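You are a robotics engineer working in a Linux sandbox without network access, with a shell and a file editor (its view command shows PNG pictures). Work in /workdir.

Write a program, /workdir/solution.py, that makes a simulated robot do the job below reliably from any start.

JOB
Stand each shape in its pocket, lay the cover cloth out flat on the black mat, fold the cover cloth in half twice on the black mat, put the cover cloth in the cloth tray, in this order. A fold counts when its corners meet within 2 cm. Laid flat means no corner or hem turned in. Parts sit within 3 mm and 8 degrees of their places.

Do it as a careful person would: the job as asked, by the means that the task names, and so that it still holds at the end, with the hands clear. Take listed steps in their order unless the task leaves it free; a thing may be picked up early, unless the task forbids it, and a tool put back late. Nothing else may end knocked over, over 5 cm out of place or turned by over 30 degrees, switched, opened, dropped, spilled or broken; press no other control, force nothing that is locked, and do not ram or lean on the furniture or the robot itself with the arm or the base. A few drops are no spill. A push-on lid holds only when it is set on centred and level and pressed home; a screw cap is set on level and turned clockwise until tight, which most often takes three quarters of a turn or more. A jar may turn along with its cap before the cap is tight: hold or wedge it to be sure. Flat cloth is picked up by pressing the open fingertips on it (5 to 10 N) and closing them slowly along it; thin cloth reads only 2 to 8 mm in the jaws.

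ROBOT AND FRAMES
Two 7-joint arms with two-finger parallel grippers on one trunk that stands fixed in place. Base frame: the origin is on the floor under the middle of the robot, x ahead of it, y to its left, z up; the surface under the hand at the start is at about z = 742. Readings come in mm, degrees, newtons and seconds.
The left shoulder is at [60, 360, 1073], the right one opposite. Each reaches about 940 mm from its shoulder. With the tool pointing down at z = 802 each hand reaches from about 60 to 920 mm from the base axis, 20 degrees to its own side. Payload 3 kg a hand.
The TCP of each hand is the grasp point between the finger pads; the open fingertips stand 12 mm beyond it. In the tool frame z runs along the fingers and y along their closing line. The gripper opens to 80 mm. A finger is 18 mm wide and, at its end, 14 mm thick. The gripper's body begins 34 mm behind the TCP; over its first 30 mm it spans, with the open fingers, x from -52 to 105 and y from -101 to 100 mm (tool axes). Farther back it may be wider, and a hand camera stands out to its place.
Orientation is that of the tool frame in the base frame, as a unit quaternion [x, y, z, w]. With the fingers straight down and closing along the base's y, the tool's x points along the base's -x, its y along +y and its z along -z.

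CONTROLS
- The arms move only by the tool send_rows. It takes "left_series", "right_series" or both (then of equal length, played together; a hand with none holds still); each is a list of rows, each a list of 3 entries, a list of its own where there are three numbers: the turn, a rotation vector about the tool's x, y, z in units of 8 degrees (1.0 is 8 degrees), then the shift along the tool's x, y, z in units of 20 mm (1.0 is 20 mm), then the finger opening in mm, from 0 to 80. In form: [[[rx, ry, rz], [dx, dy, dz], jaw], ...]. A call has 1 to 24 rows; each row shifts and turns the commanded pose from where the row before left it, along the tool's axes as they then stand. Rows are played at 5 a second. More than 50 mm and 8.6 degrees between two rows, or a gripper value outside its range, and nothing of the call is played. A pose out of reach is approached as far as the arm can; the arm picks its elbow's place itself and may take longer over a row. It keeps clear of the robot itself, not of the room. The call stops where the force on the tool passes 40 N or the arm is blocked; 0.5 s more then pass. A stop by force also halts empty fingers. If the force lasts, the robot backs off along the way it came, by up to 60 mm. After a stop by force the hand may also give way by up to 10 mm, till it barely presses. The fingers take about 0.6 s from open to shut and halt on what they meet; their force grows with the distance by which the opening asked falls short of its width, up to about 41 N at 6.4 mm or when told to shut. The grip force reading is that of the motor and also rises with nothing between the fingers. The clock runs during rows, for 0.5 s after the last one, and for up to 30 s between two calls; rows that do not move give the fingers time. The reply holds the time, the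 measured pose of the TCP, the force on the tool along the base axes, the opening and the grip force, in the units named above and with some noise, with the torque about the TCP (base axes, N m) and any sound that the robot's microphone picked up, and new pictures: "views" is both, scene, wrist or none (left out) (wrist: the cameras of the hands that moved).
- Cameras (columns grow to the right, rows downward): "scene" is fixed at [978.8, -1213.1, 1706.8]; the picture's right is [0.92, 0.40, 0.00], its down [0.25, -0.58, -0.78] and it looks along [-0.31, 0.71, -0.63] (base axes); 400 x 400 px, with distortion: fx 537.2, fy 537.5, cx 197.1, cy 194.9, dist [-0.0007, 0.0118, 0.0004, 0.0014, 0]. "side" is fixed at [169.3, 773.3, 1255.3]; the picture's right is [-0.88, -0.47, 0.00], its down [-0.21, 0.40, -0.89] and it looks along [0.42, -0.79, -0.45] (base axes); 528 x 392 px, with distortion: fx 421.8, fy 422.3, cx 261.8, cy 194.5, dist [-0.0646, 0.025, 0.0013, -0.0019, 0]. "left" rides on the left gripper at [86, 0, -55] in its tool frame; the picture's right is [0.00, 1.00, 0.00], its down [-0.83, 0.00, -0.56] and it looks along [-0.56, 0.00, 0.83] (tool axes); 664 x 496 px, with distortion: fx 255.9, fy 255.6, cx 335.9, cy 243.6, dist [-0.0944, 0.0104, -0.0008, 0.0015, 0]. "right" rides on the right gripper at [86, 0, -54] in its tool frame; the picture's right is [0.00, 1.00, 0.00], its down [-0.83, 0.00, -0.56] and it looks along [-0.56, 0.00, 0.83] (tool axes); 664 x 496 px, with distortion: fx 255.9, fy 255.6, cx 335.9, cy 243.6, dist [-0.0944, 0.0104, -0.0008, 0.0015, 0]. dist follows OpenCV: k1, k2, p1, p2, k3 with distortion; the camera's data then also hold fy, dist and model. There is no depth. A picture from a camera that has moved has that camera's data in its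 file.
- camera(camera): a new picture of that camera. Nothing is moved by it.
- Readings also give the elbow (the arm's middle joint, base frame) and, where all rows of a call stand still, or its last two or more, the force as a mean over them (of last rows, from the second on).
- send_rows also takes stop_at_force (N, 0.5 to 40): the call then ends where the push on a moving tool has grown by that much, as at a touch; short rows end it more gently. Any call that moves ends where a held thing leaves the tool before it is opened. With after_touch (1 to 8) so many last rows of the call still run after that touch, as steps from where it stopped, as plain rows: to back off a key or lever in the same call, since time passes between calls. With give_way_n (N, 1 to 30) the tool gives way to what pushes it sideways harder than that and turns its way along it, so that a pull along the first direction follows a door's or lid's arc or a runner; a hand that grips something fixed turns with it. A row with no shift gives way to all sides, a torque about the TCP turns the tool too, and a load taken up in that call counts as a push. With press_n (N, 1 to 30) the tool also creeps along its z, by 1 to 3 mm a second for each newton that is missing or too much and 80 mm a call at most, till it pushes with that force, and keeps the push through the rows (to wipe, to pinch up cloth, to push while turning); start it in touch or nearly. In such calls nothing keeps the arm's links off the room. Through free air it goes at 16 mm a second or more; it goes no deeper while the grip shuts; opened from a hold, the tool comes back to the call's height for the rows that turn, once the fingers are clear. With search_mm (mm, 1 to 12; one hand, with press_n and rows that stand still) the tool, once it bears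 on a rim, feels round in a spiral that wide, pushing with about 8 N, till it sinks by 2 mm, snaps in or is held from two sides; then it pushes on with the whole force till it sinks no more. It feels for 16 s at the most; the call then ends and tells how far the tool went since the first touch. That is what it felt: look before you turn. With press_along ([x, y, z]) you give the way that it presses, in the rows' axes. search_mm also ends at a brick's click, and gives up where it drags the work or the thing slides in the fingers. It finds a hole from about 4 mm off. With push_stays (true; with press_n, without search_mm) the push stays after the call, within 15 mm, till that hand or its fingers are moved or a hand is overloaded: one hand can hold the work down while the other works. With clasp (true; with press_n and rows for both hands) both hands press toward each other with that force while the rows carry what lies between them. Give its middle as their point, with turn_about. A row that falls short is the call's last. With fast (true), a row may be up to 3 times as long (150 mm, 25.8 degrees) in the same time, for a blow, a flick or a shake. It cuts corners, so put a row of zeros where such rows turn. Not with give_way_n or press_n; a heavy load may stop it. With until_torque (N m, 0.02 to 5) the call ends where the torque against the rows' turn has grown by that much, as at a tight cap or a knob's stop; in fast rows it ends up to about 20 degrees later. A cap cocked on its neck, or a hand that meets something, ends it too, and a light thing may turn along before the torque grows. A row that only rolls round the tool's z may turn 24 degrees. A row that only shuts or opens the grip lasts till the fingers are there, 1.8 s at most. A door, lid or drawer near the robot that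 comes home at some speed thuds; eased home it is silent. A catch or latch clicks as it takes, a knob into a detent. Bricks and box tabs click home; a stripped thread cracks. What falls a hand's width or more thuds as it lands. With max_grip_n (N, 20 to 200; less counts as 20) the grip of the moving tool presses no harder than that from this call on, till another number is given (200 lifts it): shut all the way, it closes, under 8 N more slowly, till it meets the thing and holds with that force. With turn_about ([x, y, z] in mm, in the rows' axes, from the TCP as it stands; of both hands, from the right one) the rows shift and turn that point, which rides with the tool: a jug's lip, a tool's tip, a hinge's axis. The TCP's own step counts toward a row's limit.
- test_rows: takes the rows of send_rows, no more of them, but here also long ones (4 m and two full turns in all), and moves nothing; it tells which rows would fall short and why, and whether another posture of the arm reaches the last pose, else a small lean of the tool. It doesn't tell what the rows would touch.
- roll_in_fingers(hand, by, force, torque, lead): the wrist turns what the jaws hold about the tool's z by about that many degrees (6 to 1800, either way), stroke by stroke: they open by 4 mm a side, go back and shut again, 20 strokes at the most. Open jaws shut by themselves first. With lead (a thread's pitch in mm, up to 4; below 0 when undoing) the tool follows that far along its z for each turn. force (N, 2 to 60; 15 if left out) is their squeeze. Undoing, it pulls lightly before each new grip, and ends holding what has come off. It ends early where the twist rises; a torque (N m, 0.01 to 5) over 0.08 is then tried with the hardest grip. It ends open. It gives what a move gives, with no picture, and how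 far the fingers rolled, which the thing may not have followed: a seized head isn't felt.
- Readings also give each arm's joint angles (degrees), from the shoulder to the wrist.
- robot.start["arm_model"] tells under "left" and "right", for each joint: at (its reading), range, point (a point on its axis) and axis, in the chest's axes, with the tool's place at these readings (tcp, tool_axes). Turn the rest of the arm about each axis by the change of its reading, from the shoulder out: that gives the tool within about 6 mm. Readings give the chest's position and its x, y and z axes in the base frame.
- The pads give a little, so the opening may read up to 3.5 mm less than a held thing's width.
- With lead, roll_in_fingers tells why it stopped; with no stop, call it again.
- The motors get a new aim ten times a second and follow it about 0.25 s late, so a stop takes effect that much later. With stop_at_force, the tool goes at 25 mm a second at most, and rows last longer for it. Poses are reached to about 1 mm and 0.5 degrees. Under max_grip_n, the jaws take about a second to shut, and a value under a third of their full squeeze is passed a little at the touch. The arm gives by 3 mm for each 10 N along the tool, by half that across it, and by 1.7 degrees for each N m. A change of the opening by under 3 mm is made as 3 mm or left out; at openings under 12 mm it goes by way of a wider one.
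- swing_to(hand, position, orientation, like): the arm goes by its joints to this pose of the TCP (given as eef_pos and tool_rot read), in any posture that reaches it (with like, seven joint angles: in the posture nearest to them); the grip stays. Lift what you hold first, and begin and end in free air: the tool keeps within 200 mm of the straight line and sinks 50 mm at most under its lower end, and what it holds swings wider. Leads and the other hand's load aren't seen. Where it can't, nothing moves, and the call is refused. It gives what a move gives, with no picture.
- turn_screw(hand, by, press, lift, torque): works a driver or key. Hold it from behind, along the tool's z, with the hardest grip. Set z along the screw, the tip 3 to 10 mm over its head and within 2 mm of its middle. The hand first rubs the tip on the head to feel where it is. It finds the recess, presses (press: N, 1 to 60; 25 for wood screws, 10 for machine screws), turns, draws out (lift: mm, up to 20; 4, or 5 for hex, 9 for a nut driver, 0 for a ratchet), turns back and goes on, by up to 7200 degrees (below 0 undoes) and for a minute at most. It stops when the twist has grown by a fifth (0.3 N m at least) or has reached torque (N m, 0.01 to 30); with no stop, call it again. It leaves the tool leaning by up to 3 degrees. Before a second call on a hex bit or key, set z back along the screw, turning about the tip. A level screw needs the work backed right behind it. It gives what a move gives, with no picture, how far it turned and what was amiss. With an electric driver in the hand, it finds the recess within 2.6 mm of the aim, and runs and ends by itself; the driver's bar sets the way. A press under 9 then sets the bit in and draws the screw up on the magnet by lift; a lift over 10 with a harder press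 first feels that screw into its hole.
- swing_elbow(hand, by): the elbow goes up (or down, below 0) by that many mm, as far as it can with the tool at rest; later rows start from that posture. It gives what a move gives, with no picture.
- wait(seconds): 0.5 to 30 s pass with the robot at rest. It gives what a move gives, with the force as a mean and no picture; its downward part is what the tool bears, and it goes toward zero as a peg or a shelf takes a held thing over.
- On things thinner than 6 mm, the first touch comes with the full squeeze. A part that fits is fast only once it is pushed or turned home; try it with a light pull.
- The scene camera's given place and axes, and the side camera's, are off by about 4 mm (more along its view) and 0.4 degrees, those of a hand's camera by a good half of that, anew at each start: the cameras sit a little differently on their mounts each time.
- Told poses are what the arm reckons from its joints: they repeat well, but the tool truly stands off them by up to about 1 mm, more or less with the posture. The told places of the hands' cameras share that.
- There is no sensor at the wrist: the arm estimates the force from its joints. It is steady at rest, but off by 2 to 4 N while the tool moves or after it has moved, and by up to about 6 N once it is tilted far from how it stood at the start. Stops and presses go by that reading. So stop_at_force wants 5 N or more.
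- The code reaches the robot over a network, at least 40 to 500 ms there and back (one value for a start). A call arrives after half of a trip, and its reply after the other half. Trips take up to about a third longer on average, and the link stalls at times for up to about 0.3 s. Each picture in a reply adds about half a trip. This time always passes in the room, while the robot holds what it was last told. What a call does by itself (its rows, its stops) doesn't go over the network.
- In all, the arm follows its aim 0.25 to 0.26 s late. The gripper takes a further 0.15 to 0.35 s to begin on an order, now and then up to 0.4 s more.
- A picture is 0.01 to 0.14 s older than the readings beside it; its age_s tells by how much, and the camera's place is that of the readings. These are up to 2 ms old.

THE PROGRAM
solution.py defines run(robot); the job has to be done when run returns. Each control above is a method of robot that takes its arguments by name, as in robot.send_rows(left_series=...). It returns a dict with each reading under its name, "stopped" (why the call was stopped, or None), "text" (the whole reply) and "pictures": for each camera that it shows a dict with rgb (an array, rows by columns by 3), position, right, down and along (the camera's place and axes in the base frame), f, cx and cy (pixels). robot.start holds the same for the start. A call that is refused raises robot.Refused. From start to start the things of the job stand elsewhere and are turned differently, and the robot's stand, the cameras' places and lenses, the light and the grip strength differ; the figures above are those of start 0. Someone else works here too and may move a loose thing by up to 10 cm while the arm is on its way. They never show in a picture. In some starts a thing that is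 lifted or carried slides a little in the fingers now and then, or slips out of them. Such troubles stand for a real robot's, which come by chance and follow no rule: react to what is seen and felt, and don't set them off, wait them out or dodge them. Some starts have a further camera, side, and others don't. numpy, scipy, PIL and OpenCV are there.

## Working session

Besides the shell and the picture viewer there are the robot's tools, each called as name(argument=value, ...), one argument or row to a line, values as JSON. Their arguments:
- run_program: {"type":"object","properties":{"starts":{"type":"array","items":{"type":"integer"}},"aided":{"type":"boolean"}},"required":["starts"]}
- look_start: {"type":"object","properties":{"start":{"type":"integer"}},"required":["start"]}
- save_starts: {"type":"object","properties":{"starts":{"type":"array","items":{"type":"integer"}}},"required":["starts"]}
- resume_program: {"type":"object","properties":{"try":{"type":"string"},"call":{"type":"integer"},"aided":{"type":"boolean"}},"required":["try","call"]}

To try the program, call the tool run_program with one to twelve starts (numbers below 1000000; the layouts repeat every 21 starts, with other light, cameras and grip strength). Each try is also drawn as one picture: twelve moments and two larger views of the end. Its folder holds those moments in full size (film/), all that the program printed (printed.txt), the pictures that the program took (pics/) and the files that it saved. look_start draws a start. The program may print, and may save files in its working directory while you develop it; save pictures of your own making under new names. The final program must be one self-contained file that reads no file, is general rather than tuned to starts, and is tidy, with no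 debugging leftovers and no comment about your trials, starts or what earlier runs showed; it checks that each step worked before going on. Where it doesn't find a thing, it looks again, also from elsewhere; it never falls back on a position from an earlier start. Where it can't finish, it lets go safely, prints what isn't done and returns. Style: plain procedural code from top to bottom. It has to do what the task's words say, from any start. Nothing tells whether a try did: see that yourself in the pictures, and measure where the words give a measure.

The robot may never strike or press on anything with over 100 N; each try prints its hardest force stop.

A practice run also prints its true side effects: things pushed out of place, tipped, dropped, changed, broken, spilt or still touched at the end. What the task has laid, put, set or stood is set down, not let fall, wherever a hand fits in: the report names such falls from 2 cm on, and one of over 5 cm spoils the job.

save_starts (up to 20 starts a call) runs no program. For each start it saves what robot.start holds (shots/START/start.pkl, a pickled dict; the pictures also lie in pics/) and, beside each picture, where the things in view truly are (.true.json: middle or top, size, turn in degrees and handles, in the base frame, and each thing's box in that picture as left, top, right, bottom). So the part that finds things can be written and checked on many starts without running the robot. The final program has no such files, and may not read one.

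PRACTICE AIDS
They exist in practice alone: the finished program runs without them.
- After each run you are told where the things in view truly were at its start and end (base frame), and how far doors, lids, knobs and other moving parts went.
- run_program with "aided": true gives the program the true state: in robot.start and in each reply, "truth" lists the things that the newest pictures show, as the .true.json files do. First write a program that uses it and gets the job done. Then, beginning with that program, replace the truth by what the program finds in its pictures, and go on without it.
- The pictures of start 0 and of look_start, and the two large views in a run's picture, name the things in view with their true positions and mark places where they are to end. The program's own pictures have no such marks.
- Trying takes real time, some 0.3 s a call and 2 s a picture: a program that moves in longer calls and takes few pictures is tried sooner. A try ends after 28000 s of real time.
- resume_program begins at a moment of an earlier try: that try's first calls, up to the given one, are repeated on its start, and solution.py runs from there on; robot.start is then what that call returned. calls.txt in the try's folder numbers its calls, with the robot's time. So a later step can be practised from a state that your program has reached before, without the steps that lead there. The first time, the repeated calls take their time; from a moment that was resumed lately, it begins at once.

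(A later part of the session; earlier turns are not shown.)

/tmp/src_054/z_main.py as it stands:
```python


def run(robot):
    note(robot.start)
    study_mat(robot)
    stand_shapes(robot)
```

```bash
cd /workdir && cat src/c_cloth.py | head -420
```

```text
# ---------------------------------------------------------------- finding the cloth and the tray

CLOTH_SIDE = 374.0
CLOTH_COLOUR = (220, 20, 0.3)
TRAY = rectangle(125, 125)
TRAY_COLOUR = (50, 10, 0.66)
TRAY_RIM = 775.0
SHAPE_TOPS = 797.0


def largest_contour(mask):
    contours = cv2.findContours(mask.astype(np.uint8), cv2.RETR_EXTERNAL, cv2.CHAIN_APPROX_NONE)[0]
    contour = max(contours, key=cv2.contourArea, default=None)
    return contour[:, 0] if contour is not None and cv2.contourArea(contour) > 1500 else None


def lies_over(points, name, outline, margin=0.0):
    return (abs(placed(points - PLACES[name][:2], (0, 0, -PLACES[name][2]))) < outline[0] + margin).all(-1)


def locate_tray(robot):
    """Looks down on the tray's rim, from other places too if it isn't wholly in view. Gives the picture."""
    beside = PLACES["mat"] - [0, MAT_HALF + 180]
    views = [PLACES.get("tray", beside)[:2], beside - [100, 120], beside + [120, 0], beside + [0, 120]]
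    for view in views:
        travel(robot, "right", within_reach("right", pose(view + [60, 0], 1000, lean=(-16, 0), jaw=80)))
        picture = look(robot, "right")
        contour = largest_contour(cv2.morphologyEx(colour_mask(picture, TRAY_COLOUR).astype(np.uint8), cv2.MORPH_OPEN, disc(1)))
        if contour is not None:
            rim = onto_plane(picture, pixel_rays(picture, contour), TRAY_RIM)
            middle, size, yaw = cv2.minAreaRect(rim.astype(np.float32))
            log('TRAY', np.array(middle), np.array(size), wrap(yaw, 90) - 90, truth('cloth tray').get('top'), truth('cloth tray').get('yaw'))  #D
            if abs(np.array(size) - 2 * TRAY[0]).max() < 16:
                PLACES["tray"] = np.array([*middle, wrap(yaw, 90) - 90])
                return picture
    raise Trouble("the tray is not to be seen")


def cloth_share(picture):
    """How much of each pixel the cloth covers, whether it is in shade or has a sheen."""
    inside = colour_mask(picture, CLOTH_COLOUR) & (picture["free"] > 0)
    if not inside.any():
        return np.zeros_like(picture["grey"])
    blueness = cv2.GaussianBlur(picture["colour"] @ np.float32([-0.5, -0.5, 1]), (0, 0), 0.7)
    purity = blueness / (picture["grey"] + 10)
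    share = np.maximum(1.2 * blueness / np.median(blueness[inside]), 0.9 * purity / np.median(purity[inside]))
    share *= 1 - cv2.dilate(shape_pixels(picture, ("slab", "oval")), disc(2))
    return cv2.morphologyEx(np.clip(share, 0, 1), cv2.MORPH_CLOSE, disc(3))


def cloth_outline(pictures, z, around):
    """Points 2 mm apart, counter-clockwise round what the cloth covers at this height in all the pictures."""
    grid = floor_grid(around - 350, around + 350, 1.0, z)
    seen, bare = np.zeros((2, *grid.shape[:2]), np.float32)
    for picture in pictures:
        share = cloth_share(picture)
        seen = np.maximum(seen, sample(picture, share * picture["free"], grid))
        bare = np.maximum(bare, sample(picture, (1 - share) * picture["free"], grid))
    covered = cv2.GaussianBlur(np.minimum(seen, 1 - bare), (0, 0), 1.0)
    contour = largest_contour((covered > 0.45) & ~lies_over(grid[..., :2], "board", BOARD))
    if contour is None:
        raise Trouble("the cloth is not to be seen")
    outline = grid[contour[:, 1], contour[:, 0], :2]
    return ring_points(outline, int(cv2.arcLength(contour, True) / 2))


def find_table_edge(pictures):
    """The x at which the light table ends, between the mat and the robot."""
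    grid = floor_grid(PLACES["mat"] - [MAT_HALF + 200, 250], PLACES["mat"] - [MAT_HALF, -250], 2.0, TABLE_Z)
    greens = [sample(picture, picture["colour"][..., 1] * picture["free"], grid) for picture in pictures]
    profile = np.median(np.max([green / max(np.percentile(green, 99), 1) for green in greens], 0), 1)
    return float(grid[np.argmax(profile > 0.75 * profile.max()), 0, 0])


def true_cloth():  #D
    c = truth('cover cloth')  #D
    return c and ([[int(v) for v in k] for k in c['own_corners']], c['lies_open'], c['top_z'])  #D
def view_cloth(robot):
    """The cloth's outline on the mat, as both hands see it from two places each."""
    pictures = []
    for offset, yaw in (((-110, 150), -55), ((50, 160), -105)):
        views = {hand: within_reach(hand, pose(PLACES["mat"] + np.array(offset) * [1, SIDE[hand]], 1010, yaw * SIDE[hand], jaw=80))
                 for hand in HANDS}
        go(robot, views)
        for hand in HANDS:
            straighten_arm(robot, hand)
        pictures += [look(robot, hand) for hand in HANDS]
    log('VIEW', true_cloth())  #D
    if "table edge" not in PLACES:
        PLACES["table edge"] = find_table_edge(pictures)
        log('EDGE', PLACES['table edge'])  #D
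    return cloth_outline(pictures, MAT_Z + 3, PLACES["mat"])


def find_tips(outline):
    """Where the outline juts out: the place, the way inward, and how much it looks like a corner of the cloth."""
    angles, inward = [], 0
    for reach in (9, 22):
        before, after = ((np.roll(outline, way * reach, 0) - outline) @ [1, 1j] for way in (1, -1))
        angles.append(np.angle(before / after, deg=True) % 360)
        inward = inward + toward(np.angle(after, deg=True) + angles[-1] / 2)
    sharpest = np.min([np.roll(angles[0], shift) for shift in range(-10, 11)], 0)
    flaws = [np.maximum(angle - 95, (80 - angle) / 3).clip(0) for angle in angles]
    return [(outline[k], unit(inward[k]), -flaws[0][k] - flaws[1][k] / 3)
            for k in np.flatnonzero((angles[0] == sharpest) & (angles[0] < 165))]


def fit_corners(outline):
    """The four-sided figure that fits an outline, and by how much each strays from the other at worst."""
    middle, size, yaw = cv2.minAreaRect(outline.astype(np.float32))
    corners = placed(rectangle(size[0] / 2, size[1] / 2), np.array([*middle, yaw]))
    for _ in range(3):
        normals = side_normals(corners)
        nearest = (outline @ normals.T - (corners * normals).sum(1)).argmax(1)
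        lines = []
        for side in range(4):
            points = np.vstack([outline[nearest == side], corners[[side, (side + 1) % 4]]])
            dx, dy, x, y = cv2.fitLine(points.astype(np.float32), cv2.DIST_HUBER, 0, 0.01, 0.01)[:, 0]
            lines.append(np.array([dy, -dx, y * dx - x * dy], float))
        crossings = np.cross(np.roll(lines, 1, 0), lines)
        corners = crossings[:, :2] / crossings[:, 2:]
    figure = corners.astype(np.float32)
    strays = [abs(cv2.pointPolygonTest(figure, tuple(point), True)) for point in outline]
    strays += [np.linalg.norm(outline - corner, axis=1).min() for corner in corners]
    return np.roll(corners, -int(corners.sum(1).argmax()), 0), float(max(strays))


def side_lengths(corners):
    return np.linalg.norm(np.roll(corners, -1, 0) - corners, axis=1)


# ---------------------------------------------------------------- handling the cloth with both hands

AHEAD = np.array([1.0, 0.0])
PINCH_Z = MAT_Z + 17
LAY_Z = MAT_Z + 24
LOOSE_Z = MAT_Z + 45
HAND_BODY = np.array([(0, 95, -34), (0, -95, -34), (105, 25, -36), (105, -25, -36), (-52, 0, -34), (50, 50, -34),
                      (50, -50, -34), *((0, y, -10) for y in range(-32, 33, 16))])


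def headroom(target):
    """How far the gripper's body stays above the table, the tray's rim and the shapes in the board."""
    points = HAND_BODY @ tool_axes(target).T + target[:3]
    floor = np.where(lies_over(points[:, :2], "board", BOARD, 12), SHAPE_TOPS, MAT_Z)
    floor[lies_over(points[:, :2], "tray", TRAY, 12) & ~lies_over(points[:, :2], "tray", TRAY, -16)] = TRAY_RIM
    return float((points[:, 2] - floor).min())


def pair(middle, z, facing, gap, jaw=np.nan, crosswise=False):
    """Poses in which the hands face each other, the left one along that heading; or with the left turned crosswise.

    They lean as far as it takes to keep the wrists apart, to reach, and to stay clear of what stands about;
    down on the mat only so that both fingertips stay level.
    """
    room = gap - 180 - 135 * abs(toward(facing)[0]) - 50 * crosswise
    most_tilt = float(np.clip(room / 6, -27 if z > 850 else -20, 24))
    leans = sorted(range(-40, 31, 5), key=abs) if z > PINCH_Z else [0]
    poses = {}
    for hand in HANDS:
        yaw = facing + 90 - 90 * SIDE[hand]
        inward, spot = toward(yaw), middle - gap / 2 * toward(yaw)
        tilts = sorted({min(tilt, most_tilt) for tilt in range(-20, 25, 4)}, key=abs)
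        if crosswise and hand == "left":
            yaw, tilts = yaw - 90, [max(most_tilt, -2 - (z - PINCH_Z) / 8)]
        options = [pose(spot, z, yaw, lean * outward(hand, spot) - tilt * inward, jaw) for lean in leans for tilt in tilts]
        poses[hand] = next((option for option in options if leeway(hand, option) > 10), None)
        if poses[hand] is None:
            poses[hand] = max(options, key=lambda option: leeway(hand, option))
    return poses


def leeway(hand, target):
    """The least of the margins that a pose has, in reach and in headroom. An arm that presses should not be folded tight."""
    spare = spare_reach(hand, target)
    return min(spare, (495 - spare) / (1 if target[2] > PINCH_Z else 10), headroom(target))


def pair_fits(poses):
    return all(leeway(hand, target) > 5 for hand, target in poses.items())


def drawn_in(middle, way, z, facing, gap):
    """The middle of a pair of hands, moved along the way as far as it takes for them to fit."""
    spots = [middle + along * way for along in range(0, 150, 5)]
    return next((spot for spot in spots if pair_fits(pair(spot, z, facing, gap))), middle)


def pair_now():
    return pair_at(where("left")[:2], where("right")[:2])


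def in_step(pairs):
    return {hand: [poses[hand] for poses in pairs] for hand in HANDS}


def wheel(robot, middle, z, facing, gap, jaw=np.nan, crosswise=False, step=45.0):
    """Takes the hands to a new pair of poses, turning them round each other."""
    from_middle, from_facing, from_gap = pair_now()
    states = np.linspace([*from_middle, where("left")[2], from_facing, from_gap], [*middle, z, facing, gap],
                         int(abs(facing - from_facing) / 30) + 2)
    go(robot, in_step([pair(state[:2], *state[2:], jaw, crosswise) for state in states[1:]]), step)


def press(robot, targets, jaw, force):
    """Sets the fingertips on the cloth."""
    go(robot, {hand: [shifted(target, z=PINCH_Z + height, jaw=jaw) for height in (45, 15, 4, 0)] for hand, target in targets.items()})
    hold_still(robot, targets, [jaw] * 5, press_n=force)


def pinch(robot, targets, width, force):
    """Presses the open fingertips on the cloth and closes them along it. A hand that gets nothing tries again, wider."""
    missing = targets
    for jaw in (width, width + 8, width + 16):
        press(robot, missing, jaw, force)
        for _ in range(4):
            widest = max(map(opening, missing))
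            if widest > 18:
                hold_still(robot, missing, np.linspace(widest, 12, round(widest / 4.5) - 1), press_n=force)
        hold_still(robot, missing, [0], press_n=3, max_grip_n=30)
        for hand in list(missing) * 2:
            if READINGS[hand + "_grip_force"] < 12:
                hold_still(robot, [hand], [opening(hand) + 3.5, 0])
        log('PINCHED', [opening(h) for h in targets], true_cloth())  #D
        missing = {hand: target for hand, target in targets.items() if not holds_cloth(hand)}
        if not missing:
            break
    check_hold(targets)


def holds_cloth(hand):
    return ASKED_JAW.get(hand) == 0 and 0.9 < opening(hand) < 14


def check_hold(hands):
    if not all(holds_cloth(hand) for hand in hands):
        raise Trouble("the cloth is not in the fingers")


def pair_at(left, right):
    """The middle, the facing and the gap of hands at these two spots."""
    return (left + right) / 2, wrap(heading(right - left) + 90) - 90, norm(right - left)


def pinch_pair(robot, spots, crosswise=False):
    middle, facing, gap = pair_at(*spots)
    wheel(robot, middle, 880, facing, gap, 41, crosswise)
    pinch(robot, pair(middle, PINCH_Z - 3, facing, gap, 41, crosswise), 41, 10)


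def release(robot, hands, width, away):
    """Opens the fingers a little and draws them off over the cloth's edge."""
    hold_still(robot, hands, [width])
    move(robot, {hand: [shifted(where(hand), share * away, z=LAY_Z + 8) for share in (0.25, 1)] for hand in hands}, step=15)
    go(robot, {hand: within_reach(hand, shifted(where(hand), z=880)) for hand in hands})


def swing_down(robot, end, way, gap, hanging):
    """Swings the hanging cloth out, then trails it back along the way while sinking, so that it lands stretched out."""
    z = MAT_Z + hanging + 22
    turn = drawn_in(end - 362 * way, way, z, -90, gap)
    far = pair(turn, z, -90, gap)
    go(robot, {hand: shifted(far[hand], 196 * way) for hand in HANDS}, step=25)
    note(robot.wait(seconds=1.5))
    check_hold(HANDS)
    last = drawn_in(end, -way, LOOSE_Z, -90, gap)
    log('SWING', turn, last, end, gap, true_cloth())  #D
    go(robot, in_step([far, pair(last, LOOSE_Z, -90, gap)]), step=49.5)


# ---------------------------------------------------------------- laying the cloth flat

CORNER_GAP = CLOTH_SIDE - 28        # between the hands, when they hold the two ends of a hem


def cloth_home():
    """Where the middle of the flat cloth is to be: amid the mat, unless the board reaches over that."""
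    board, square = placed(BOARD, PLACES["board"]), rectangle(CLOTH_SIDE / 2, CLOTH_SIDE / 2)
    spots = [PLACES["mat"] + shift for shift in itertools.product(range(-24, 25, 4), repeat=2)]
    return max(spots, key=lambda spot: min(gap_between(spot + square, board), 25) - norm(spot - PLACES["mat"]) / 4)


def choose_hem(outline, bite, tried, sideways):
    """Spots for the left and the right hand, at the two tips that are likeliest to be the ends of one hem.

    Tips where the fingers have just been count less. Also tells whether the cloth lies beyond them.
    """
    choices = []
    for left, right in itertools.permutations(find_tips(outline), 2):
        _, facing, length = pair_at(left[0], right[0])
        axes = toward(np.array([facing, facing + 90]))
        spots = [tip + np.clip(axes @ inward * [15, 1.4 * bite], -bite, bite) @ axes for tip, inward, _ in (left, right)]
        if length < 135 or abs(facing + 90) > 100 or min(spots[0][0], spots[1][0]) < PLACES["table edge"] + 38:
            continue
        across = (outline - left[0]) @ axes[1]
        merit = left[2] + right[2] + min(length, CLOTH_SIDE) / 5 - min(max(length - CLOTH_SIDE - 12, 0), 50)
        merit -= min(across.max(), -across.min(), 80) / 2 + (left[0][0] + right[0][0]) / 20
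        merit -= 25 * sum(norm(spot - old) < 60 for spot in spots for old in tried) ** 2
        if spread(outline) > 0.7 and length > 280:
            merit += 100 * (abs(facing + 90) > 40) if sideways else 50 * (abs(facing + 90) < 30 and across.mean() > 0)
        merit -= 20 * (facing > -35)
        choices.append((merit, spots, across.mean() > 0))
    for merit, spots, beyond in sorted(choices, key=lambda choice: -choice[0]):
        middle, facing, gap = pair_at(*spots)
        if pair_fits(pair(middle, PINCH_Z - 3, facing, gap)):
            log('CHOSE', merit, spots, beyond)  #D
            return spots, beyond
    return None, False


def trail_out(robot, outline):
    """Takes the cloth with one hand where that is easiest, and draws it out across the mat."""
    options = []
    for hand, (tip, inward, _), depth in itertools.product(HANDS, find_tips(outline), (22, 50, 80)):
        grip = pose(tip + depth * inward, PINCH_Z - 3, easy_yaw(hand, tip) + wrap(heading(inward) - easy_yaw(hand, tip), 180))
        if grip[0] > PLACES["table edge"] + 38 and cv2.pointPolygonTest(outline.astype(np.float32), tuple(grip[:2]), True) > 8:
            options.append((min(leeway(hand, grip), 12) - depth / 30 + 2 * np.random.rand(), hand, grip))
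    if not options:
        raise Trouble("the cloth offers no hold")
    _, hand, grip = max(options)
    log('TRAIL', hand, grip)  #D
    stand_aside(robot, OTHER[hand])
    travel(robot, hand, shifted(grip, z=880, jaw=40))
    pinch(robot, {hand: grip}, 40, 9)
    go(robot, {hand: within_reach(hand, shifted(grip, z=950))})
    put_cloth_down(robot)


def stretch(robot):
    """Lifts the cloth off the mat and parts the hands till it is taut. Gives the gap at which it just hangs straight."""
    middle, facing, gap = pair_now()
    wheel(robot, drawn_in(middle, -AHEAD, 880, facing, gap), 880, facing, gap, step=30)
    middle = np.array([min(PLACES["mat"][0], 600), PLACES["mat"][1]])
    wheel(robot, middle, 1130, -90, gap, step=35)
    check_hold(HANDS)
    move(robot, pair(middle, 1130, -90, CLOTH_SIDE * np.sqrt(2)), step=20, stop_at_force=5)
    gap = pair_now()[2] - 7
    log('STRETCHED', gap)  #D
    go(robot, pair(middle, 1130, -90, gap))
    check_hold(HANDS)
    return gap


def draw_onto_mat(robot):
    """Slides the spread cloth to its place with the fingertips near its far hem, and gives its outline there."""
    inset = 28
    goal = cloth_home() + (CLOTH_SIDE / 2 - inset - 8) * AHEAD
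    for _ in range(4):
        outline = view_cloth(robot)
        (far_left, _, _, far_right), stray = fit_corners(outline)
        yaw = heading(far_left - far_right) + 90
        spot = (far_left + far_right) / 2 + inset * toward(yaw)
        log('FLAT? draw', side_lengths(fit_corners(outline)[0]), stray, goal - spot)  #D
        if stray > 40 or abs(yaw - 180) > 20 or spot[0] > goal[0] - 12:
            return outline
        tilt = next((tilt for tilt in range(0, 30, 2) if spare_reach("right", pose(goal, PINCH_Z, 180, (tilt, 0))) > 10), 30)
        start = pose(spot, PINCH_Z, yaw, -tilt * toward(yaw))
        travel(robot, "left", shifted(where("left"), (-150, 150)))
        travel(robot, "right", shifted(start, z=830, jaw=70))
        press(robot, {"right": start}, 70, 11)
        move(robot, {"right": pose(goal, where("right")[2], 180, (tilt, 0))}, step=10, press_n=11)
        go(robot, {"right": shifted(where("right"), z=850)})
    return view_cloth(robot)


def put_cloth_down(robot):
    """Lowers whatever the hands still hold, trailing it across the mat if it hangs from one, and lets go of it."""
    holding = [hand for hand in HANDS if holds_cloth(hand)]
    if len(holding) == 1 and where(holding[0])[2] > 900:
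        hand, way = holding[0], unit([-0.6, SIDE[holding[0]]])
        stand_aside(robot, OTHER[hand])
        travel(robot, hand, within_reach(hand, pose(PLACES["mat"] - 130 * way, 1150, -90 * SIDE[hand])))
        move(robot, {hand: pose(PLACES["mat"] + 130 * way, LOOSE_Z, -90 * SIDE[hand])})
    elif holding:
        move(robot, {hand: shifted(where(hand), z=min(where(hand)[2], LOOSE_Z + 20)) for hand in holding})
    hold_still(robot, HANDS, [50])
    for hand in HANDS:
        move(robot, {hand: within_reach(hand, shifted(where(hand), z=max(where(hand)[2], 880)))})
    for hand in sorted(HANDS, key=lambda hand: where(hand)[0]):
        stand_aside(robot, hand)


def spread(outline):
    """The share of the whole cloth's area that an outline holds."""
    return cv2.contourArea(outline.astype(np.float32)) / CLOTH_SIDE ** 2


def lies_flat(outline, slack):
    corners, stray = fit_corners(outline)
    log('FLAT?', corners, side_lengths(corners), stray, int(1000 * spread(outline)))  #D
    return stray < 11 + slack and spread(outline) > 0.962 and abs(outline - PLACES["mat"]).max() < MAT_HALF


def lay_flat(robot):
    """Spreads the cloth by two tips, over and over, until it lies on the mat as a full square, and gives its corners.

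    Laid away from the robot, it offers the corners of its free edge. Held by those, it is laid toward the robot
    with the pinched hem over the table's edge, where that falls open, and is then drawn back onto the mat.
    """
    homeward, misses, tried = False, 0, []
    for count in range(24):
        if count >= DEV.get('rounds', 99): break  #D
        count += DEV.get('easy', 0)  #D
        try:
            outline = draw_onto_mat(robot) if homeward else view_cloth(robot)
            if lies_flat(outline, max(count - 10, 0)):
                return fit_corners(outline)[0]
            bite = 27 if spread(outline) < 0.62 else 46
            spots, beyond = choose_hem(outline, bite, tried, misses % 4 == 3)
            fresh, homeward, misses = not homeward, False, misses + (spread(outline) > 0.7)
            if spots is None:
                trail_out(robot, outline)
                continue
            tried += spots
            pinch_pair(robot, spots)
            gap = stretch(robot)
            if abs(gap - CORNER_GAP) < 9:
                homeward, misses = fresh and beyond and spread(outline) > 0.55, 0
```

```bash
cd /workdir && sed -n 420,540p src/c_cloth.py; cat src/z_main.py; cat dev/m_x.py; cat dev/rs.sh; cat dev/build.sh; cat dev/lg.sh; cat dev/ln.sh; cat dev/ed.py
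```

```text
                homeward, misses = fresh and beyond and spread(outline) > 0.55, 0
            end = np.array([PLACES["table edge"] - 14 if homeward else max(PLACES["mat"][0] + 145, 730), cloth_home()[1]])
            swing_down(robot, end, -AHEAD if homeward else AHEAD, gap, CLOTH_SIDE - bite)
            hold_still(robot, HANDS, [40])
            tried = [where(hand)[:2] for hand in HANDS]
            go(robot, {hand: within_reach(hand, shifted(where(hand), z=850)) for hand in HANDS})
        except Trouble as trouble:
            print("Starting over with the cloth:", trouble)
            log('TROUBLE', trouble)  #D
            homeward = False
            put_cloth_down(robot)
    raise Trouble("the cloth does not lie flat")


# ---------------------------------------------------------------- folding the cloth and putting it away

def folded_corners(outline, length, width):
    """The corners of the folded cloth, which has to be a neat oblong of this size."""
    corners, stray = fit_corners(outline)
    log('FLAT?', int(width), corners, side_lengths(corners), stray)  #D
    if stray > 15 or abs(side_lengths(corners) - [length, width] * 2).max() > 14:
        raise Trouble("the fold is not neat")
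    return corners


def fold(robot, corners, doubled):
    """Folds the cloth's far half and near half together, and gives its new corners.

    The hands lift the middle, lower both halves beyond the table's edge and draw them up over it onto the mat, which
    lays them neatly on each other. If the cloth is doubled already, its two hems are on the left; the fingers close
    across those from the bare mat, so as to get both.
    """
    far_left, near_left, near_right, far_right = corners
    left, right = (far_left + near_left) / 2, (far_right + near_right) / 2
    across = unit(right - left)
    pinch_pair(robot, [left + (5 if doubled else 11) * across, right - 12 * across], doubled)
    middle, facing, gap = pair_now()
    edge, y = PLACES["table edge"], middle[1]
    for z in (860, 955):
        wheel(robot, middle, z, facing, gap, crosswise=doubled, step=22)
        if DEV.get('looks'): look(robot, 'left'); look(robot, 'right'); log('TRIAL', [opening(h) for h in HANDS], true_cloth())  #D
    wheel(robot, (edge - 35, y), 955, -90, gap, crosswise=doubled, step=22)
    note(robot.wait(seconds=1.0))
    log('HANG', true_cloth())  #D
    check_hold(HANDS)
    path = [(edge - 35, 900), (edge - 35, 810), (edge + 10, 785), (edge + 60, 772), (edge + 130, 770), (PLACES["mat"][0] + 60, 768)]
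    go(robot, in_step([pair(np.array([x, y]), z, -90, gap, crosswise=doubled) for x, z in path]), step=20)
    check_hold(HANDS)
    log('TRIAL laid', true_cloth())  #D
    release(robot, HANDS, 32, 36 * AHEAD)
    return folded_corners(view_cloth(robot), CLOTH_SIDE / 2, CLOTH_SIDE / 2 if doubled else CLOTH_SIDE)


def turn_cloth(robot, corners, spot, yaw):
    """Slides the folded cloth to a spot under the fingertips, turning its far side to the right, and gives its corners."""
    far_left, _, _, far_right = corners
    start = pose(corners.mean(0), PINCH_Z, heading(far_left - far_right))
    stand_aside(robot, "left")
    travel(robot, "right", shifted(start, z=850, jaw=80))
    press(robot, {"right": start}, 80, 8)
    move(robot, {"right": pose(spot, where("right")[2], yaw)}, step=12, press_n=8)
    go(robot, {"right": shifted(where("right"), z=850)})
    return folded_corners(view_cloth(robot), norm(far_left - far_right), CLOTH_SIDE / 2)


def carry_to_tray(robot, corners):
    """Takes the folded cloth by its last fold and draws it over the rim into the tray."""
    spot = np.clip(placed((-290, 0), PLACES["tray"]), PLACES["mat"] - [80, 105], PLACES["mat"] + 95)
    _, _, near_right, far_right = turn_cloth(robot, corners, spot, PLACES["tray"][2] + 90)
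    yaw = heading(far_right - near_right)
    grip = pose((near_right + far_right) / 2 + 17 * toward(yaw + 90), PINCH_Z, yaw, 3 * toward(yaw + 90))
    locate_tray(robot)
    tray = PLACES["tray"]
    travel(robot, "right", shifted(grip, z=850, jaw=46))
    pinch(robot, {"right": grip}, 46, 14)
    path = [pose(placed((along, 0), tray), z, tray[2] + 90) for along, z in ((-155, 810), (-60, 810), (30, 795), (72, LAY_Z + 3))]
    go(robot, {"right": [shifted(grip, z=775)] + path}, step=15)
    check_hold(["right"])
    release(robot, ["right"], 16, 22 * toward(tray[2]))
    outline = cloth_outline([locate_tray(robot)], MAT_Z + 7, tray[:2])
    log('INTRAY', true_cloth())  #D
    if not lies_over(outline, "tray", TRAY).all():
        raise Trouble("the cloth is not wholly in the tray")
    folded_corners(outline, CLOTH_SIDE / 2)


def fetch_cloth(robot):
    """Brings the cloth back onto the mat if it lies in the tray."""
    for _ in range(4):
        picture = locate_tray(robot)
        floor = at_height(placed(floor_grid(-TRAY[0], TRAY[0], 5.0, 0)[..., :2], PLACES["tray"]), MAT_Z + 7)
        if sample(picture, colour_mask(picture, CLOTH_COLOUR), floor).mean() < 0.1:
            return
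        trail_out(robot, cloth_outline([picture], MAT_Z + 7, PLACES["tray"][:2]))


def put_cloth_away(robot):
    """Lays the cloth flat, folds it twice and puts it in the tray; from the beginning again if a step goes amiss."""
    for _ in range(5):
        try:
            fetch_cloth(robot)
            corners = lay_flat(robot)
            corners = turn_cloth(robot, fold(robot, corners, doubled=False), cloth_home(), 0)
            carry_to_tray(robot, fold(robot, corners, doubled=True))
            return
        except Trouble as trouble:
            print("Starting over with the cloth:", trouble)
            log('TROUBLE', trouble)  #D
            if DEV.get('once'): return  #D
            put_cloth_down(robot)
    raise Trouble("the cloth is not neatly folded in the tray")


# ---------------------------------------------------------------- the job

def run(robot):
    note(robot.start)
    undone = "standing the shapes in their pockets, and all that is to be done with the cloth"
    try:
        study_mat(robot)
        stand_shapes(robot)
        undone = "laying the cloth flat, folding it twice and putting it in the tray"
        put_cloth_away(robot)
        print("The shapes are in their pockets and the folded cloth is in the tray.")
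    except (Trouble, robot.Refused) as trouble:
        print(f"Not done: {undone} ({trouble}).")
        log('TROUBLE', traceback.format_exc().replace('\n', ' | ')[-200:])  #D
        hold_still(robot, HANDS, [min(max(map(opening, HANDS)) + 10, 80)])
    for hand in HANDS:
        move(robot, {hand: within_reach(hand, shifted(where(hand), z=1000))})
    log('END')  #D
def run(robot):
    resume(robot)
    try:
        DEV['looks'] = 1
        corners = np.array([[726, 16], [540, 18], [540, -357], [726, -354.]])
        corners = turn_cloth(robot, corners, cloth_home() + [15, 0], 0)
        carry_to_tray(robot, fold(robot, corners, doubled=True))
    except Exception:
        log('TROUBLE', traceback.format_exc().replace('\n', ' | ')[-100:])
#!/bin/bash
# rs.sh RUN CALL mainfile : builds with the state of that run's last look up to CALL
cd /workdir
python3 - "$1" "$2" > /tmp/state.py <<'PY'
import sys,glob,pickle,numpy as np
fs=[f for f in sorted(glob.glob(f'runs/{sys.argv[1]}/look*.pkl')) if int(f.split('look')[1][:-4])<=int(sys.argv[2])]
_,_,_,_,m,pl=pickle.load(open(fs[-1],'rb'))
print("\n\ndef resume(robot):\n    from numpy import array\n    note(robot.start)\n    MOUNT.update(%s)\n    PLACES.update(%s)"%(repr(m).replace('\n',''),repr(pl).replace('\n','')))
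print("    for h in HANDS:\n        if opening(h) < 12: ASKED_JAW[h] = 0")
print("def shape_now(robot, tag):\n    c, stray = fit_corners(view_cloth(robot)); log('FLAT?', tag, c, side_lengths(c), stray); return c")
PY
cat /tmp/state.py $3 > /tmp/main.py; dev/build.sh /tmp/main.py
#!/bin/bash
# build.sh [main file] ; with "final" strips the development lines
cd /workdir
if [ "$1" = final ]; then cat src/[a-y]_*.py src/z_main.py | grep -v '#D$' > solution.py
else cat src/[a-y]_*.py ${1:-src/z_main.py} > solution.py; fi
python3 -m py_compile solution.py && wc -l solution.py
#!/bin/bash
# lg.sh run regex [width]
grep -E "$2" /workdir/runs/$1/log.txt | if [ -z "$MV" ]; then grep -v -E " (mv|jaw) [lr] "; else cat; fi | sed "s/array//g; s/'//g; s/np.float64//g; s/\(\.[0-9][0-9]\)[0-9]*/\1/g; s/\.0\b//g; s/  */ /g; s/, side: None//; s/the commanded pose.*//" | cut -c1-${3:-170}
#!/bin/bash
# ln.sh RUN FROM TO [width] [regex]
MV=1 /workdir/dev/lg.sh $1 " #($(seq -s'|' $2 $3)) " 420 | sed 's/^ *\([0-9.]*\) [0-9]* /\1 /; s/t: [0-9.]*left_eef.*//; s/\(jaw [lr]\) \[\([0-9.]*\)[^]]* \([0-9.]\+\) *\] \[/\1 \2>\3 [/; s/, /,/g' | grep -E "${5:-.}" | cut -c1-${4:-170}; echo
import re
def sub(f,a,b,n=1):
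    f='/workdir/'+f; s=open(f).read(); assert s.count(a)>=1,('missing',a[:60]); assert n==0 or s.count(a)==n,(s.count(a),a[:60]); open(f,'w').write(s.replace(a,b))
def fn(f,name,new):
    f='/workdir/'+f; s=open(f).read(); m=re.search(r'^def '+name+r'\(.*?(?=^\S|\Z)',s[0:],re.S|re.M)
    i=m.start(); j=re.search(r'\n(?=\n*(\S|\Z))',s[i:]).start()+i
    new=new.strip('\n')
    open(f,'w').write(s[:i]+new+s[j:] if new else s[:i]+s[j:].lstrip('\n'))
```

```bash
cd /workdir && cat src/b_shapes.py | sed -n 1,330p
```

```text
# ---------------------------------------------------------------- finding the board and the shapes

BOARD = rectangle(124, 62)
BOARD_TOP = 760.0
POCKET_FLOOR = 746.0
POCKET_PLAY = 2.0
UPRIGHT_REACH = 782.0       # from the shoulder, with the fingers straight down
CIRCLE = toward(np.arange(0, 360, 15))
CENTRED = set()             # the shapes that were seen from close by to stand in the middle of their pockets
TAKEN = []                  # a shape's name for each time that it was reached for

# Outlines lie as they do in the board. A colour is a hue, its range and the least saturation.
# A shape looks the same after a turn by its period. Grips are the headings along which fingers may close,
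# and sides are those that face down when it has fallen over.
SHAPES = {
    "square": dict(outline=rectangle(14, 14), height=45, colour=(8, 8, 0.55),
                   pocket=(-93, 31), period=90, grips=(0,), sides=(0,)),
    "thick cylinder": dict(outline=20 * CIRCLE, height=36, colour=(225, 18, 0.55),
                           pocket=(-31, 31), period=15, grips=(0,), sides=(0,)),
    "hexagon": dict(outline=19 * CIRCLE[::4], height=42, colour=(47, 10, 0.66),
                    pocket=(31, 31), period=60, grips=(90,), sides=(90,)),
    "triangle": dict(outline=22 * CIRCLE[6::8], height=40, colour=(114, 28, 0.55),
                     pocket=(93, 31), period=120, grips=(90,), sides=(270,)),
    "thin cylinder": dict(outline=12 * CIRCLE, height=50, colour=(25, 8, 0.68),
                          pocket=(-93, -31), period=15, grips=(0,), sides=(0,)),
    "slab": dict(outline=rectangle(9, 22), height=36, colour=(299, 25, 0.5),
                 pocket=(-31, -31), period=180, grips=(0, 90), sides=(0, 90)),
    "diamond": dict(outline=CIRCLE[::6] * [14, 23], height=40, colour=(342, 18, 0.36),
                    pocket=(31, -31), period=180, grips=(31.3, -31.3), sides=(31.3,)),
    "oval": dict(outline=CIRCLE * [13.5, 22], height=38, colour=(181, 18, 0.55),
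                 pocket=(93, -31), period=180, grips=(0,), sides=(0,)),
}


def pocket_place(name, board):
    return np.append(placed(SHAPES[name]["pocket"], board), board[2])


def is_round(name):
    return SHAPES[name]["period"] < 30


def board_edges():
    """Points on the rims of the board and its pockets, with normals that point to the lighter side."""
    points, normals = along_sides(BOARD, 8)
    for shape in SHAPES.values():
        rim, out = along_sides(shape["outline"], 6)
        points = np.vstack([points, rim + POCKET_PLAY * out + shape["pocket"]])
        normals = np.vstack([normals, out])
    return points, normals


def shape_pixels(picture, names=SHAPES):
    coloured = np.any([colour_mask(picture, SHAPES[name]["colour"]) for name in names], 0)
    return cv2.morphologyEx(coloured.astype(np.uint8), cv2.MORPH_OPEN, disc(2))


def fit_board(picture, board):
    """Draws a guess of the board's place onto the edges in view. Also gives the share of them that fit.

    The board may be propped up by the mat; how much higher it seems is noted in the picture.
    """
    points, normals = board_edges()
    on_rim = (abs(points) >= BOARD[0]).any(1)
    plain = picture["free"] * (1 - shape_pixels(picture))
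    yellowness = 20 + picture["colour"] @ [0.5, 0.5, -0.8]
    guess = np.append(board, 0.0)
    for search in (8, 5, 3, 2):
        ways, arms = placed(normals, (0, 0, guess[2])), placed(points, (0, 0, guess[2]))
        slants = ((arms + guess[:2] - picture["position"][:2]) * ways).sum(1) / (picture["position"][2] - BOARD_TOP)
        wall_shows = (slants < 0) == on_rim
        offsets = np.arange(-search - 2, search + 2.1, 0.5)
        probes = at_height(placed(points[:, None] + normals[:, None] * offsets[:, None], guess), BOARD_TOP + guess[3])
        probes[on_rim & wall_shows, :, 2] += TABLE_Z - BOARD_TOP
        shade = np.where(on_rim[:, None], sample(picture, yellowness, probes), sample(picture, picture["grey"], probes))
        shade = cv2.GaussianBlur(shade, (5, 1), 1.0)
        step = shade[:, 6:-2] - shade[:, 2:-6]
        found, strength = peak_offsets(np.where(on_rim[:, None], abs(step), step), offsets[4:-4])
        in_view = sample(picture, plain, probes).min(1) > 0.5
        good = in_view & (strength > 0.07 * shade.mean(1) + 1) & (abs(found) < search - 0.3)
        levers = np.column_stack([ways, np.radians(arms[:, 0] * ways[:, 1] - arms[:, 1] * ways[:, 0]), slants])
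        change = np.zeros(4)
        for _ in range(5):
            weights = good * np.where(wall_shows, 0.5, 1) / np.hypot(1, (found - levers @ change) / (search / 5))
            weighted = levers.T * (weights / (1 + slants ** 2)) ** 2
            change = np.linalg.solve(weighted @ levers + 0.2 * np.eye(4), weighted @ found - [0, 0, 0, 0.2 * guess[3]])
        guess += change
    picture["board rise"] = guess[3]
    DEV['dz'] = guess[3]  #D
    return guess[:3], float((good & (abs(found - levers @ change) < 1.2)).sum() / (in_view.sum() + 15))


def locate_board(picture):
    """Searches a picture for eight pockets, each either dark or filled by its own shape."""
    cell = 3.0
    grid = floor_grid((250, -150), (1120, 650), cell, BOARD_TOP)
    grey = cv2.medianBlur(sample(picture, np.where(picture["free"], picture["grey"], 255), grid), 3)
    grey[grey == 0] = 255
    covered = cv2.dilate(sample(picture, shape_pixels(picture), grid), disc(1)) > 0.5
    filled = cv2.morphologyEx(grey * ~covered, cv2.MORPH_CLOSE, disc(9))
    dark = (grey < 0.75 * filled) & (filled < 0.55 * np.percentile(picture["grey"], 85)) & ~covered
    signs = []
    for shape in SHAPES.values():
        top = at_height(grid[..., :2], POCKET_FLOOR + shape["height"] - 8)
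        sign = np.maximum(dark, 1.5 * sample(picture, colour_mask(picture, shape["colour"]), top))
        signs.append(cv2.GaussianBlur(sign, (0, 0), 2.5) - cv2.GaussianBlur(sign, (0, 0), 9))
    guesses = []
    for yaw in range(0, 360, 4):
        score = 0
        for name, sign in zip(SHAPES, signs):
            row, column = pocket_place(name, (0, 0, yaw))[:2] / cell
            score = score + cv2.warpAffine(sign, np.array([[1, 0, -column], [0, 1, -row]]), sign.shape[::-1])
        guesses.append((score.max(), *grid[np.unravel_index(score.argmax(), score.shape)][:2], yaw))
    best = max(guesses)
    flipped = max(guess for guess in guesses if abs(wrap(guess[3] - best[3])) > 160)
    fits = [(fit_board(picture, guess[1:]), guess[0]) for guess in (best, flipped)]
    return max(fits, key=lambda fit: fit[0][1] + fit[1] / 8)[0]


def body(name, side=None):
    """A shape's corners above the middle of its foot, standing or else lying on the side that faces that heading."""
    shape = SHAPES[name]
    corners = np.vstack([at_height(shape["outline"], 0), at_height(shape["outline"], shape["height"])])
    if side is None:
        return corners
    down, across = corners[:, :2] @ toward(side), corners[:, :2] @ toward(side + 90)
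    return np.column_stack([corners[:, 2] - shape["height"] / 2, across, down.max() - down])


def sharpest_edge(picture, ring):
    """Moves each point of a ring of pixels in or out to where the colour changes fastest."""
    normals, offsets = side_normals(ring), np.arange(-3.5, 3.6, 0.5)
    probes = (ring[:, None] + normals[:, None] * offsets[:, None]).astype(np.float32)
    colours = cv2.remap(picture["colour"], probes[..., 0], probes[..., 1], cv2.INTER_LINEAR)
    colours -= 0.75 * colours.mean(2, keepdims=True)
    change = np.linalg.norm(colours[:, 2:] - colours[:, :-2], axis=2)
    return ring + normals * peak_offsets(change, offsets[1:-1])[0][:, None]


def blobs(picture, name):
    """Patches of a shape's colour: the rays to points round each, and whether nothing hides its edge there."""
    mask = cv2.morphologyEx(colour_mask(picture, SHAPES[name]["colour"]).astype(np.uint8), cv2.MORPH_OPEN, disc(1))
    hidden = cv2.dilate(shape_pixels(picture, SHAPES.keys() - {name}), disc(4)) | (picture["free"] == 0)
    found = []
    for contour in cv2.findContours(mask, cv2.RETR_EXTERNAL, cv2.CHAIN_APPROX_NONE)[0]:
        if cv2.contourArea(contour) > 120:
            pixels = ring_points(hull(contour[:, 0]), 48)
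            columns, rows = np.round(pixels).astype(int).T
            rays = pixel_rays(picture, sharpest_edge(picture, pixels))
            found.append(dict(middle=rays.mean(0), rays=rays, sure=hidden[rows, columns] == 0))
    return found


def outline_misfit(picture, blob, corners):
    """By how many mm the outline of these corners passes the patch, at each point round it."""
    outline = hull(to_rays(picture, corners))
    normals = side_normals(outline)
    misfit = ((outline * normals).sum(1) - blob["rays"] @ normals.T).min(1)
    misfit *= depth_at(picture, blob["middle"], corners[:, 2].mean())
    return np.where(blob["sure"] | (misfit < 0), misfit, 0.05 * misfit)


def resting_misfit(place, picture, blob, corners, rim):
    """The misfit of a body at a place; below a pocket's rim it shows only through the opening."""
    corners = np.column_stack([placed(corners[:, :2], place), corners[:, 2]])
    misfit = outline_misfit(picture, blob, corners)
    if rim is None:
        return misfit
    return np.minimum(misfit, outline_misfit(picture, blob, np.vstack([corners[corners[:, 2] > BOARD_TOP], rim])))


def fit_resting(picture, blob, name, foot, side, yaws, rim=None):
    """The reading of a patch as a shape that rests in the given way."""
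    corners = body(name, side) + [0, 0, foot]
    middle = onto_plane(picture, blob["middle"], (corners[:, 2].max() + (foot if rim is None else BOARD_TOP)) / 2)
    args = (picture, blob, corners, rim)
    guesses = sorted(([*middle, yaw] for yaw in yaws), key=lambda place: norm(resting_misfit(place, *args)))
    best = min((least_squares(resting_misfit, guess, args=args, loss="soft_l1", max_nfev=15) for guess in guesses[:2]),
               key=lambda fit: fit.cost)
    misfit = np.sqrt(2 * best.cost / max(blob["sure"].sum(), 1)) + 2 * (1 - blob["sure"].mean()) ** 2
    return dict(place=best.x, misfit=float(misfit), foot=foot, side=side, seated=rim is not None)


def pocket_rim(name):
    outline = SHAPES[name]["outline"]
    after = side_normals(outline)
    before = np.roll(after, 1, 0)
    return outline + POCKET_PLAY * (before + after) / (1 + (before * after).sum(1, keepdims=True))


def read_blob(picture, blob, name):
    """The likeliest reading of a patch: the shape in its pocket, standing elsewhere or, failing those, lying."""
    shape, pocket = SHAPES[name], pocket_place(name, PLACES["board"])
    middle = onto_plane(picture, blob["middle"], BOARD_TOP + 5)
    readings = []
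    if norm(middle - pocket[:2]) < 30:
        rise = float(np.clip(picture.get("board rise", 0), -2, 3))
        rim = at_height(placed(pocket_rim(name), pocket), BOARD_TOP + rise)
        seated = fit_resting(picture, blob, name, POCKET_FLOOR + rise, None, [pocket[2]], rim)
        if norm((seated["place"] - pocket)[:2]) < 6:
            readings.append((seated["misfit"] - 0.6, seated))
    feet = [MAT_Z if abs(middle - PLACES["mat"]).max() < MAT_HALF else TABLE_Z]
    if gap_between(placed(BOARD, PLACES["board"]), middle + CIRCLE) < 0:
        feet.append(BOARD_TOP)
    for side, foot in itertools.product((None, *shape["sides"]), feet):
        doubt = 0 if side is None else 0.3
        if not any(score < 0.3 + doubt for score, _ in readings):
            reading = fit_resting(picture, blob, name, foot, side, range(0, shape["period"] if side is None else 360, 15))
            readings.append((reading["misfit"] + doubt, reading))
    return min(readings, key=lambda pair: pair[0])[1]


def find_shape(picture, name):
    """Where a shape is and how it rests, with the misfit of that reading; None if it isn't seen."""
    readings = []
    for blob in blobs(picture, name):
        x, y = onto_plane(picture, blob["middle"], BOARD_TOP)
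        size = np.ptp(blob["rays"] @ CIRCLE.T, axis=0).max() * depth_at(picture, blob["middle"], BOARD_TOP)
        if 20 < size < 110 and 200 < x < 1100 and -350 < y < 680:
            readings.append(read_blob(picture, blob, name))
    return min((reading for reading in readings if reading["misfit"] < 2.5), key=lambda r: r["misfit"], default=None)


def true_shape(name):  #D
    t = next((t for t in READINGS.get('truth') or [] if name[:6] in t['name']), {})  #D
    if t and name == 'triangle': t = dict(t, centre=(np.append(-5.5 * toward(t['yaw'] + 90), 0) + t['centre']).round(1).tolist())  #D
    return [t.get(k) for k in ('centre', 'yaw', 'tilt', 'foot_top_z')]  #D
def true_miss(name):  #D
    t, s = truth('shape board'), true_shape(name)  #D
    if not t or not s[0]: return None  #D
    m = np.array([*s[0][:2], s[1]]) - pocket_place(name, np.array([*t['centre'][:2], t['yaw']]))  #D
    return np.array([*m[:2], wrap(m[2], SHAPES[name]['period']), s[2], s[3][0]])  #D
def survey(robot):
    """Finds the board and the shapes, looking from further places as long as one is missing or in doubt."""
    stand_aside(robot, "right")
    edge = PLACES["mat"][1] + MAT_HALF
    views = [PLACES.get("board", np.array([720, edge + 170]))[:2] - [20, 0]]
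    views += [(x, edge + y) for x, y in ((520, 180), (390, 230), (620, 370), (560, 0), (790, 230), (370, 0))]
    pictures, boards = [], []
    for view in views:
        travel(robot, "left", within_reach("left", pose(view, 970, jaw=80)))
        straighten_arm(robot, "left")
        pictures.append(look(robot, "left"))
        boards.append(locate_board(pictures[-1]))
        board, share = max(boards, key=lambda fit: fit[1])
        log('BOARD', boards[-1], truth('shape board').get('centre'), truth('shape board').get('yaw'))  #D
        if share < 0.52:
            continue
        board_seen(board)
        for name in SHAPES:
            readings = filter(None, (find_shape(picture, name) for picture in pictures))
            PLACES[name] = min(readings, key=lambda reading: reading["misfit"], default=None)
        if all(PLACES[name] and PLACES[name]["misfit"] < 1 + 0.6 * PLACES[name]["seated"] for name in SHAPES):
            break
    if share < 0.52:
        raise Trouble("the board is not to be seen")
    for name in SHAPES: log('SHAPE', name, PLACES[name], true_shape(name))  #D
    things = [PLACES.get("table", mat_outline()), placed(BOARD, board)] + [footprint(name) for name in loose_shapes()]
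    PLACES["table"] = hull(np.vstack(things))


def board_seen(board):
    """Notes the board's place. If it has shifted without being dragged, it now belongs where it was put."""
    home = PLACES.setdefault("board home", board)
    before = PLACES.get("board", board)
    if norm((board - before)[:2]) > (45 if PLACES.pop("board unsure", False) else 20):
        PLACES["board home"] = home + board - before
        log('BOARD JUMP', before, board)  #D
    PLACES["board"] = board


def track_board(picture):
    board, share = fit_board(picture, PLACES["board"])
    log('BOARD', board, '%.2f' % share, truth('shape board').get('centre'), truth('shape board').get('yaw'))  #D
    if share < 0.45:
        raise Trouble("the board is not where it was seen")
    PLACES["board"] = board
    return board


def footprint(name):
    shape = PLACES[name]
    place = pocket_place(name, PLACES["board"]) if shape["seated"] else shape["place"]
    return placed(hull(body(name, shape["side"])[:, :2]), place)


def seated_shapes():
    return [name for name in SHAPES if PLACES.get(name) and PLACES[name]["seated"]]


def loose_shapes():
    return [name for name in SHAPES if PLACES.get(name) and not PLACES[name]["seated"]]


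def obstacles_for(name):
    return [placed(BOARD, PLACES["board"])] + [footprint(other) for other in SHAPES if other != name and PLACES[other]]


def free_spot(name, room=40, keep_out=()):
    """A place beside the mat with room round it, close to the shape and amid things seen to stand on the table."""
    obstacles, table = obstacles_for(name) + list(keep_out), PLACES["table"].astype(np.float32)
    merits = []
    for spot in floor_grid((300, PLACES["mat"][1] + MAT_HALF + 30), (800, 560), 15.0, 0)[..., :2].reshape(-1, 2):
        if cv2.pointPolygonTest(table, tuple(spot), True) > 10 and 350 < norm(spot - shoulder("left")[:2]) < 680:
            gap = min(gap_between(spot + 24 * CIRCLE[::3], outline) for outline in obstacles)
            merits.append((min(gap, room) - norm(spot - PLACES[name]["place"][:2]) / 25, *spot))
    if not merits:
        raise Trouble(f"there is no room to put the {name} down")
    return np.array(max(merits)[1:])


# ---------------------------------------------------------------- handling the shapes

GRIP_DEPTH = 5.0            # of the grasp point under a shape's top
CARRY_Z = 850.0


def grip_span(name, closing):
    """A shape's width along a heading of its own, and the middle of that width."""
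    extent = SHAPES[name]["outline"] @ toward(closing)
    return np.ptp(extent), toward(closing) * (extent.max() + extent.min()) / 2


def tilted_pose(spot, z, yaw, tilt, jaw=np.nan):
    """A pose of the left hand, tilted about its closing line; a tilt above zero lifts the camera."""
    middle = easy_yaw("left", spot)
    return pose(spot, z, middle + wrap(yaw - middle), -tilt * toward(yaw), jaw)
```

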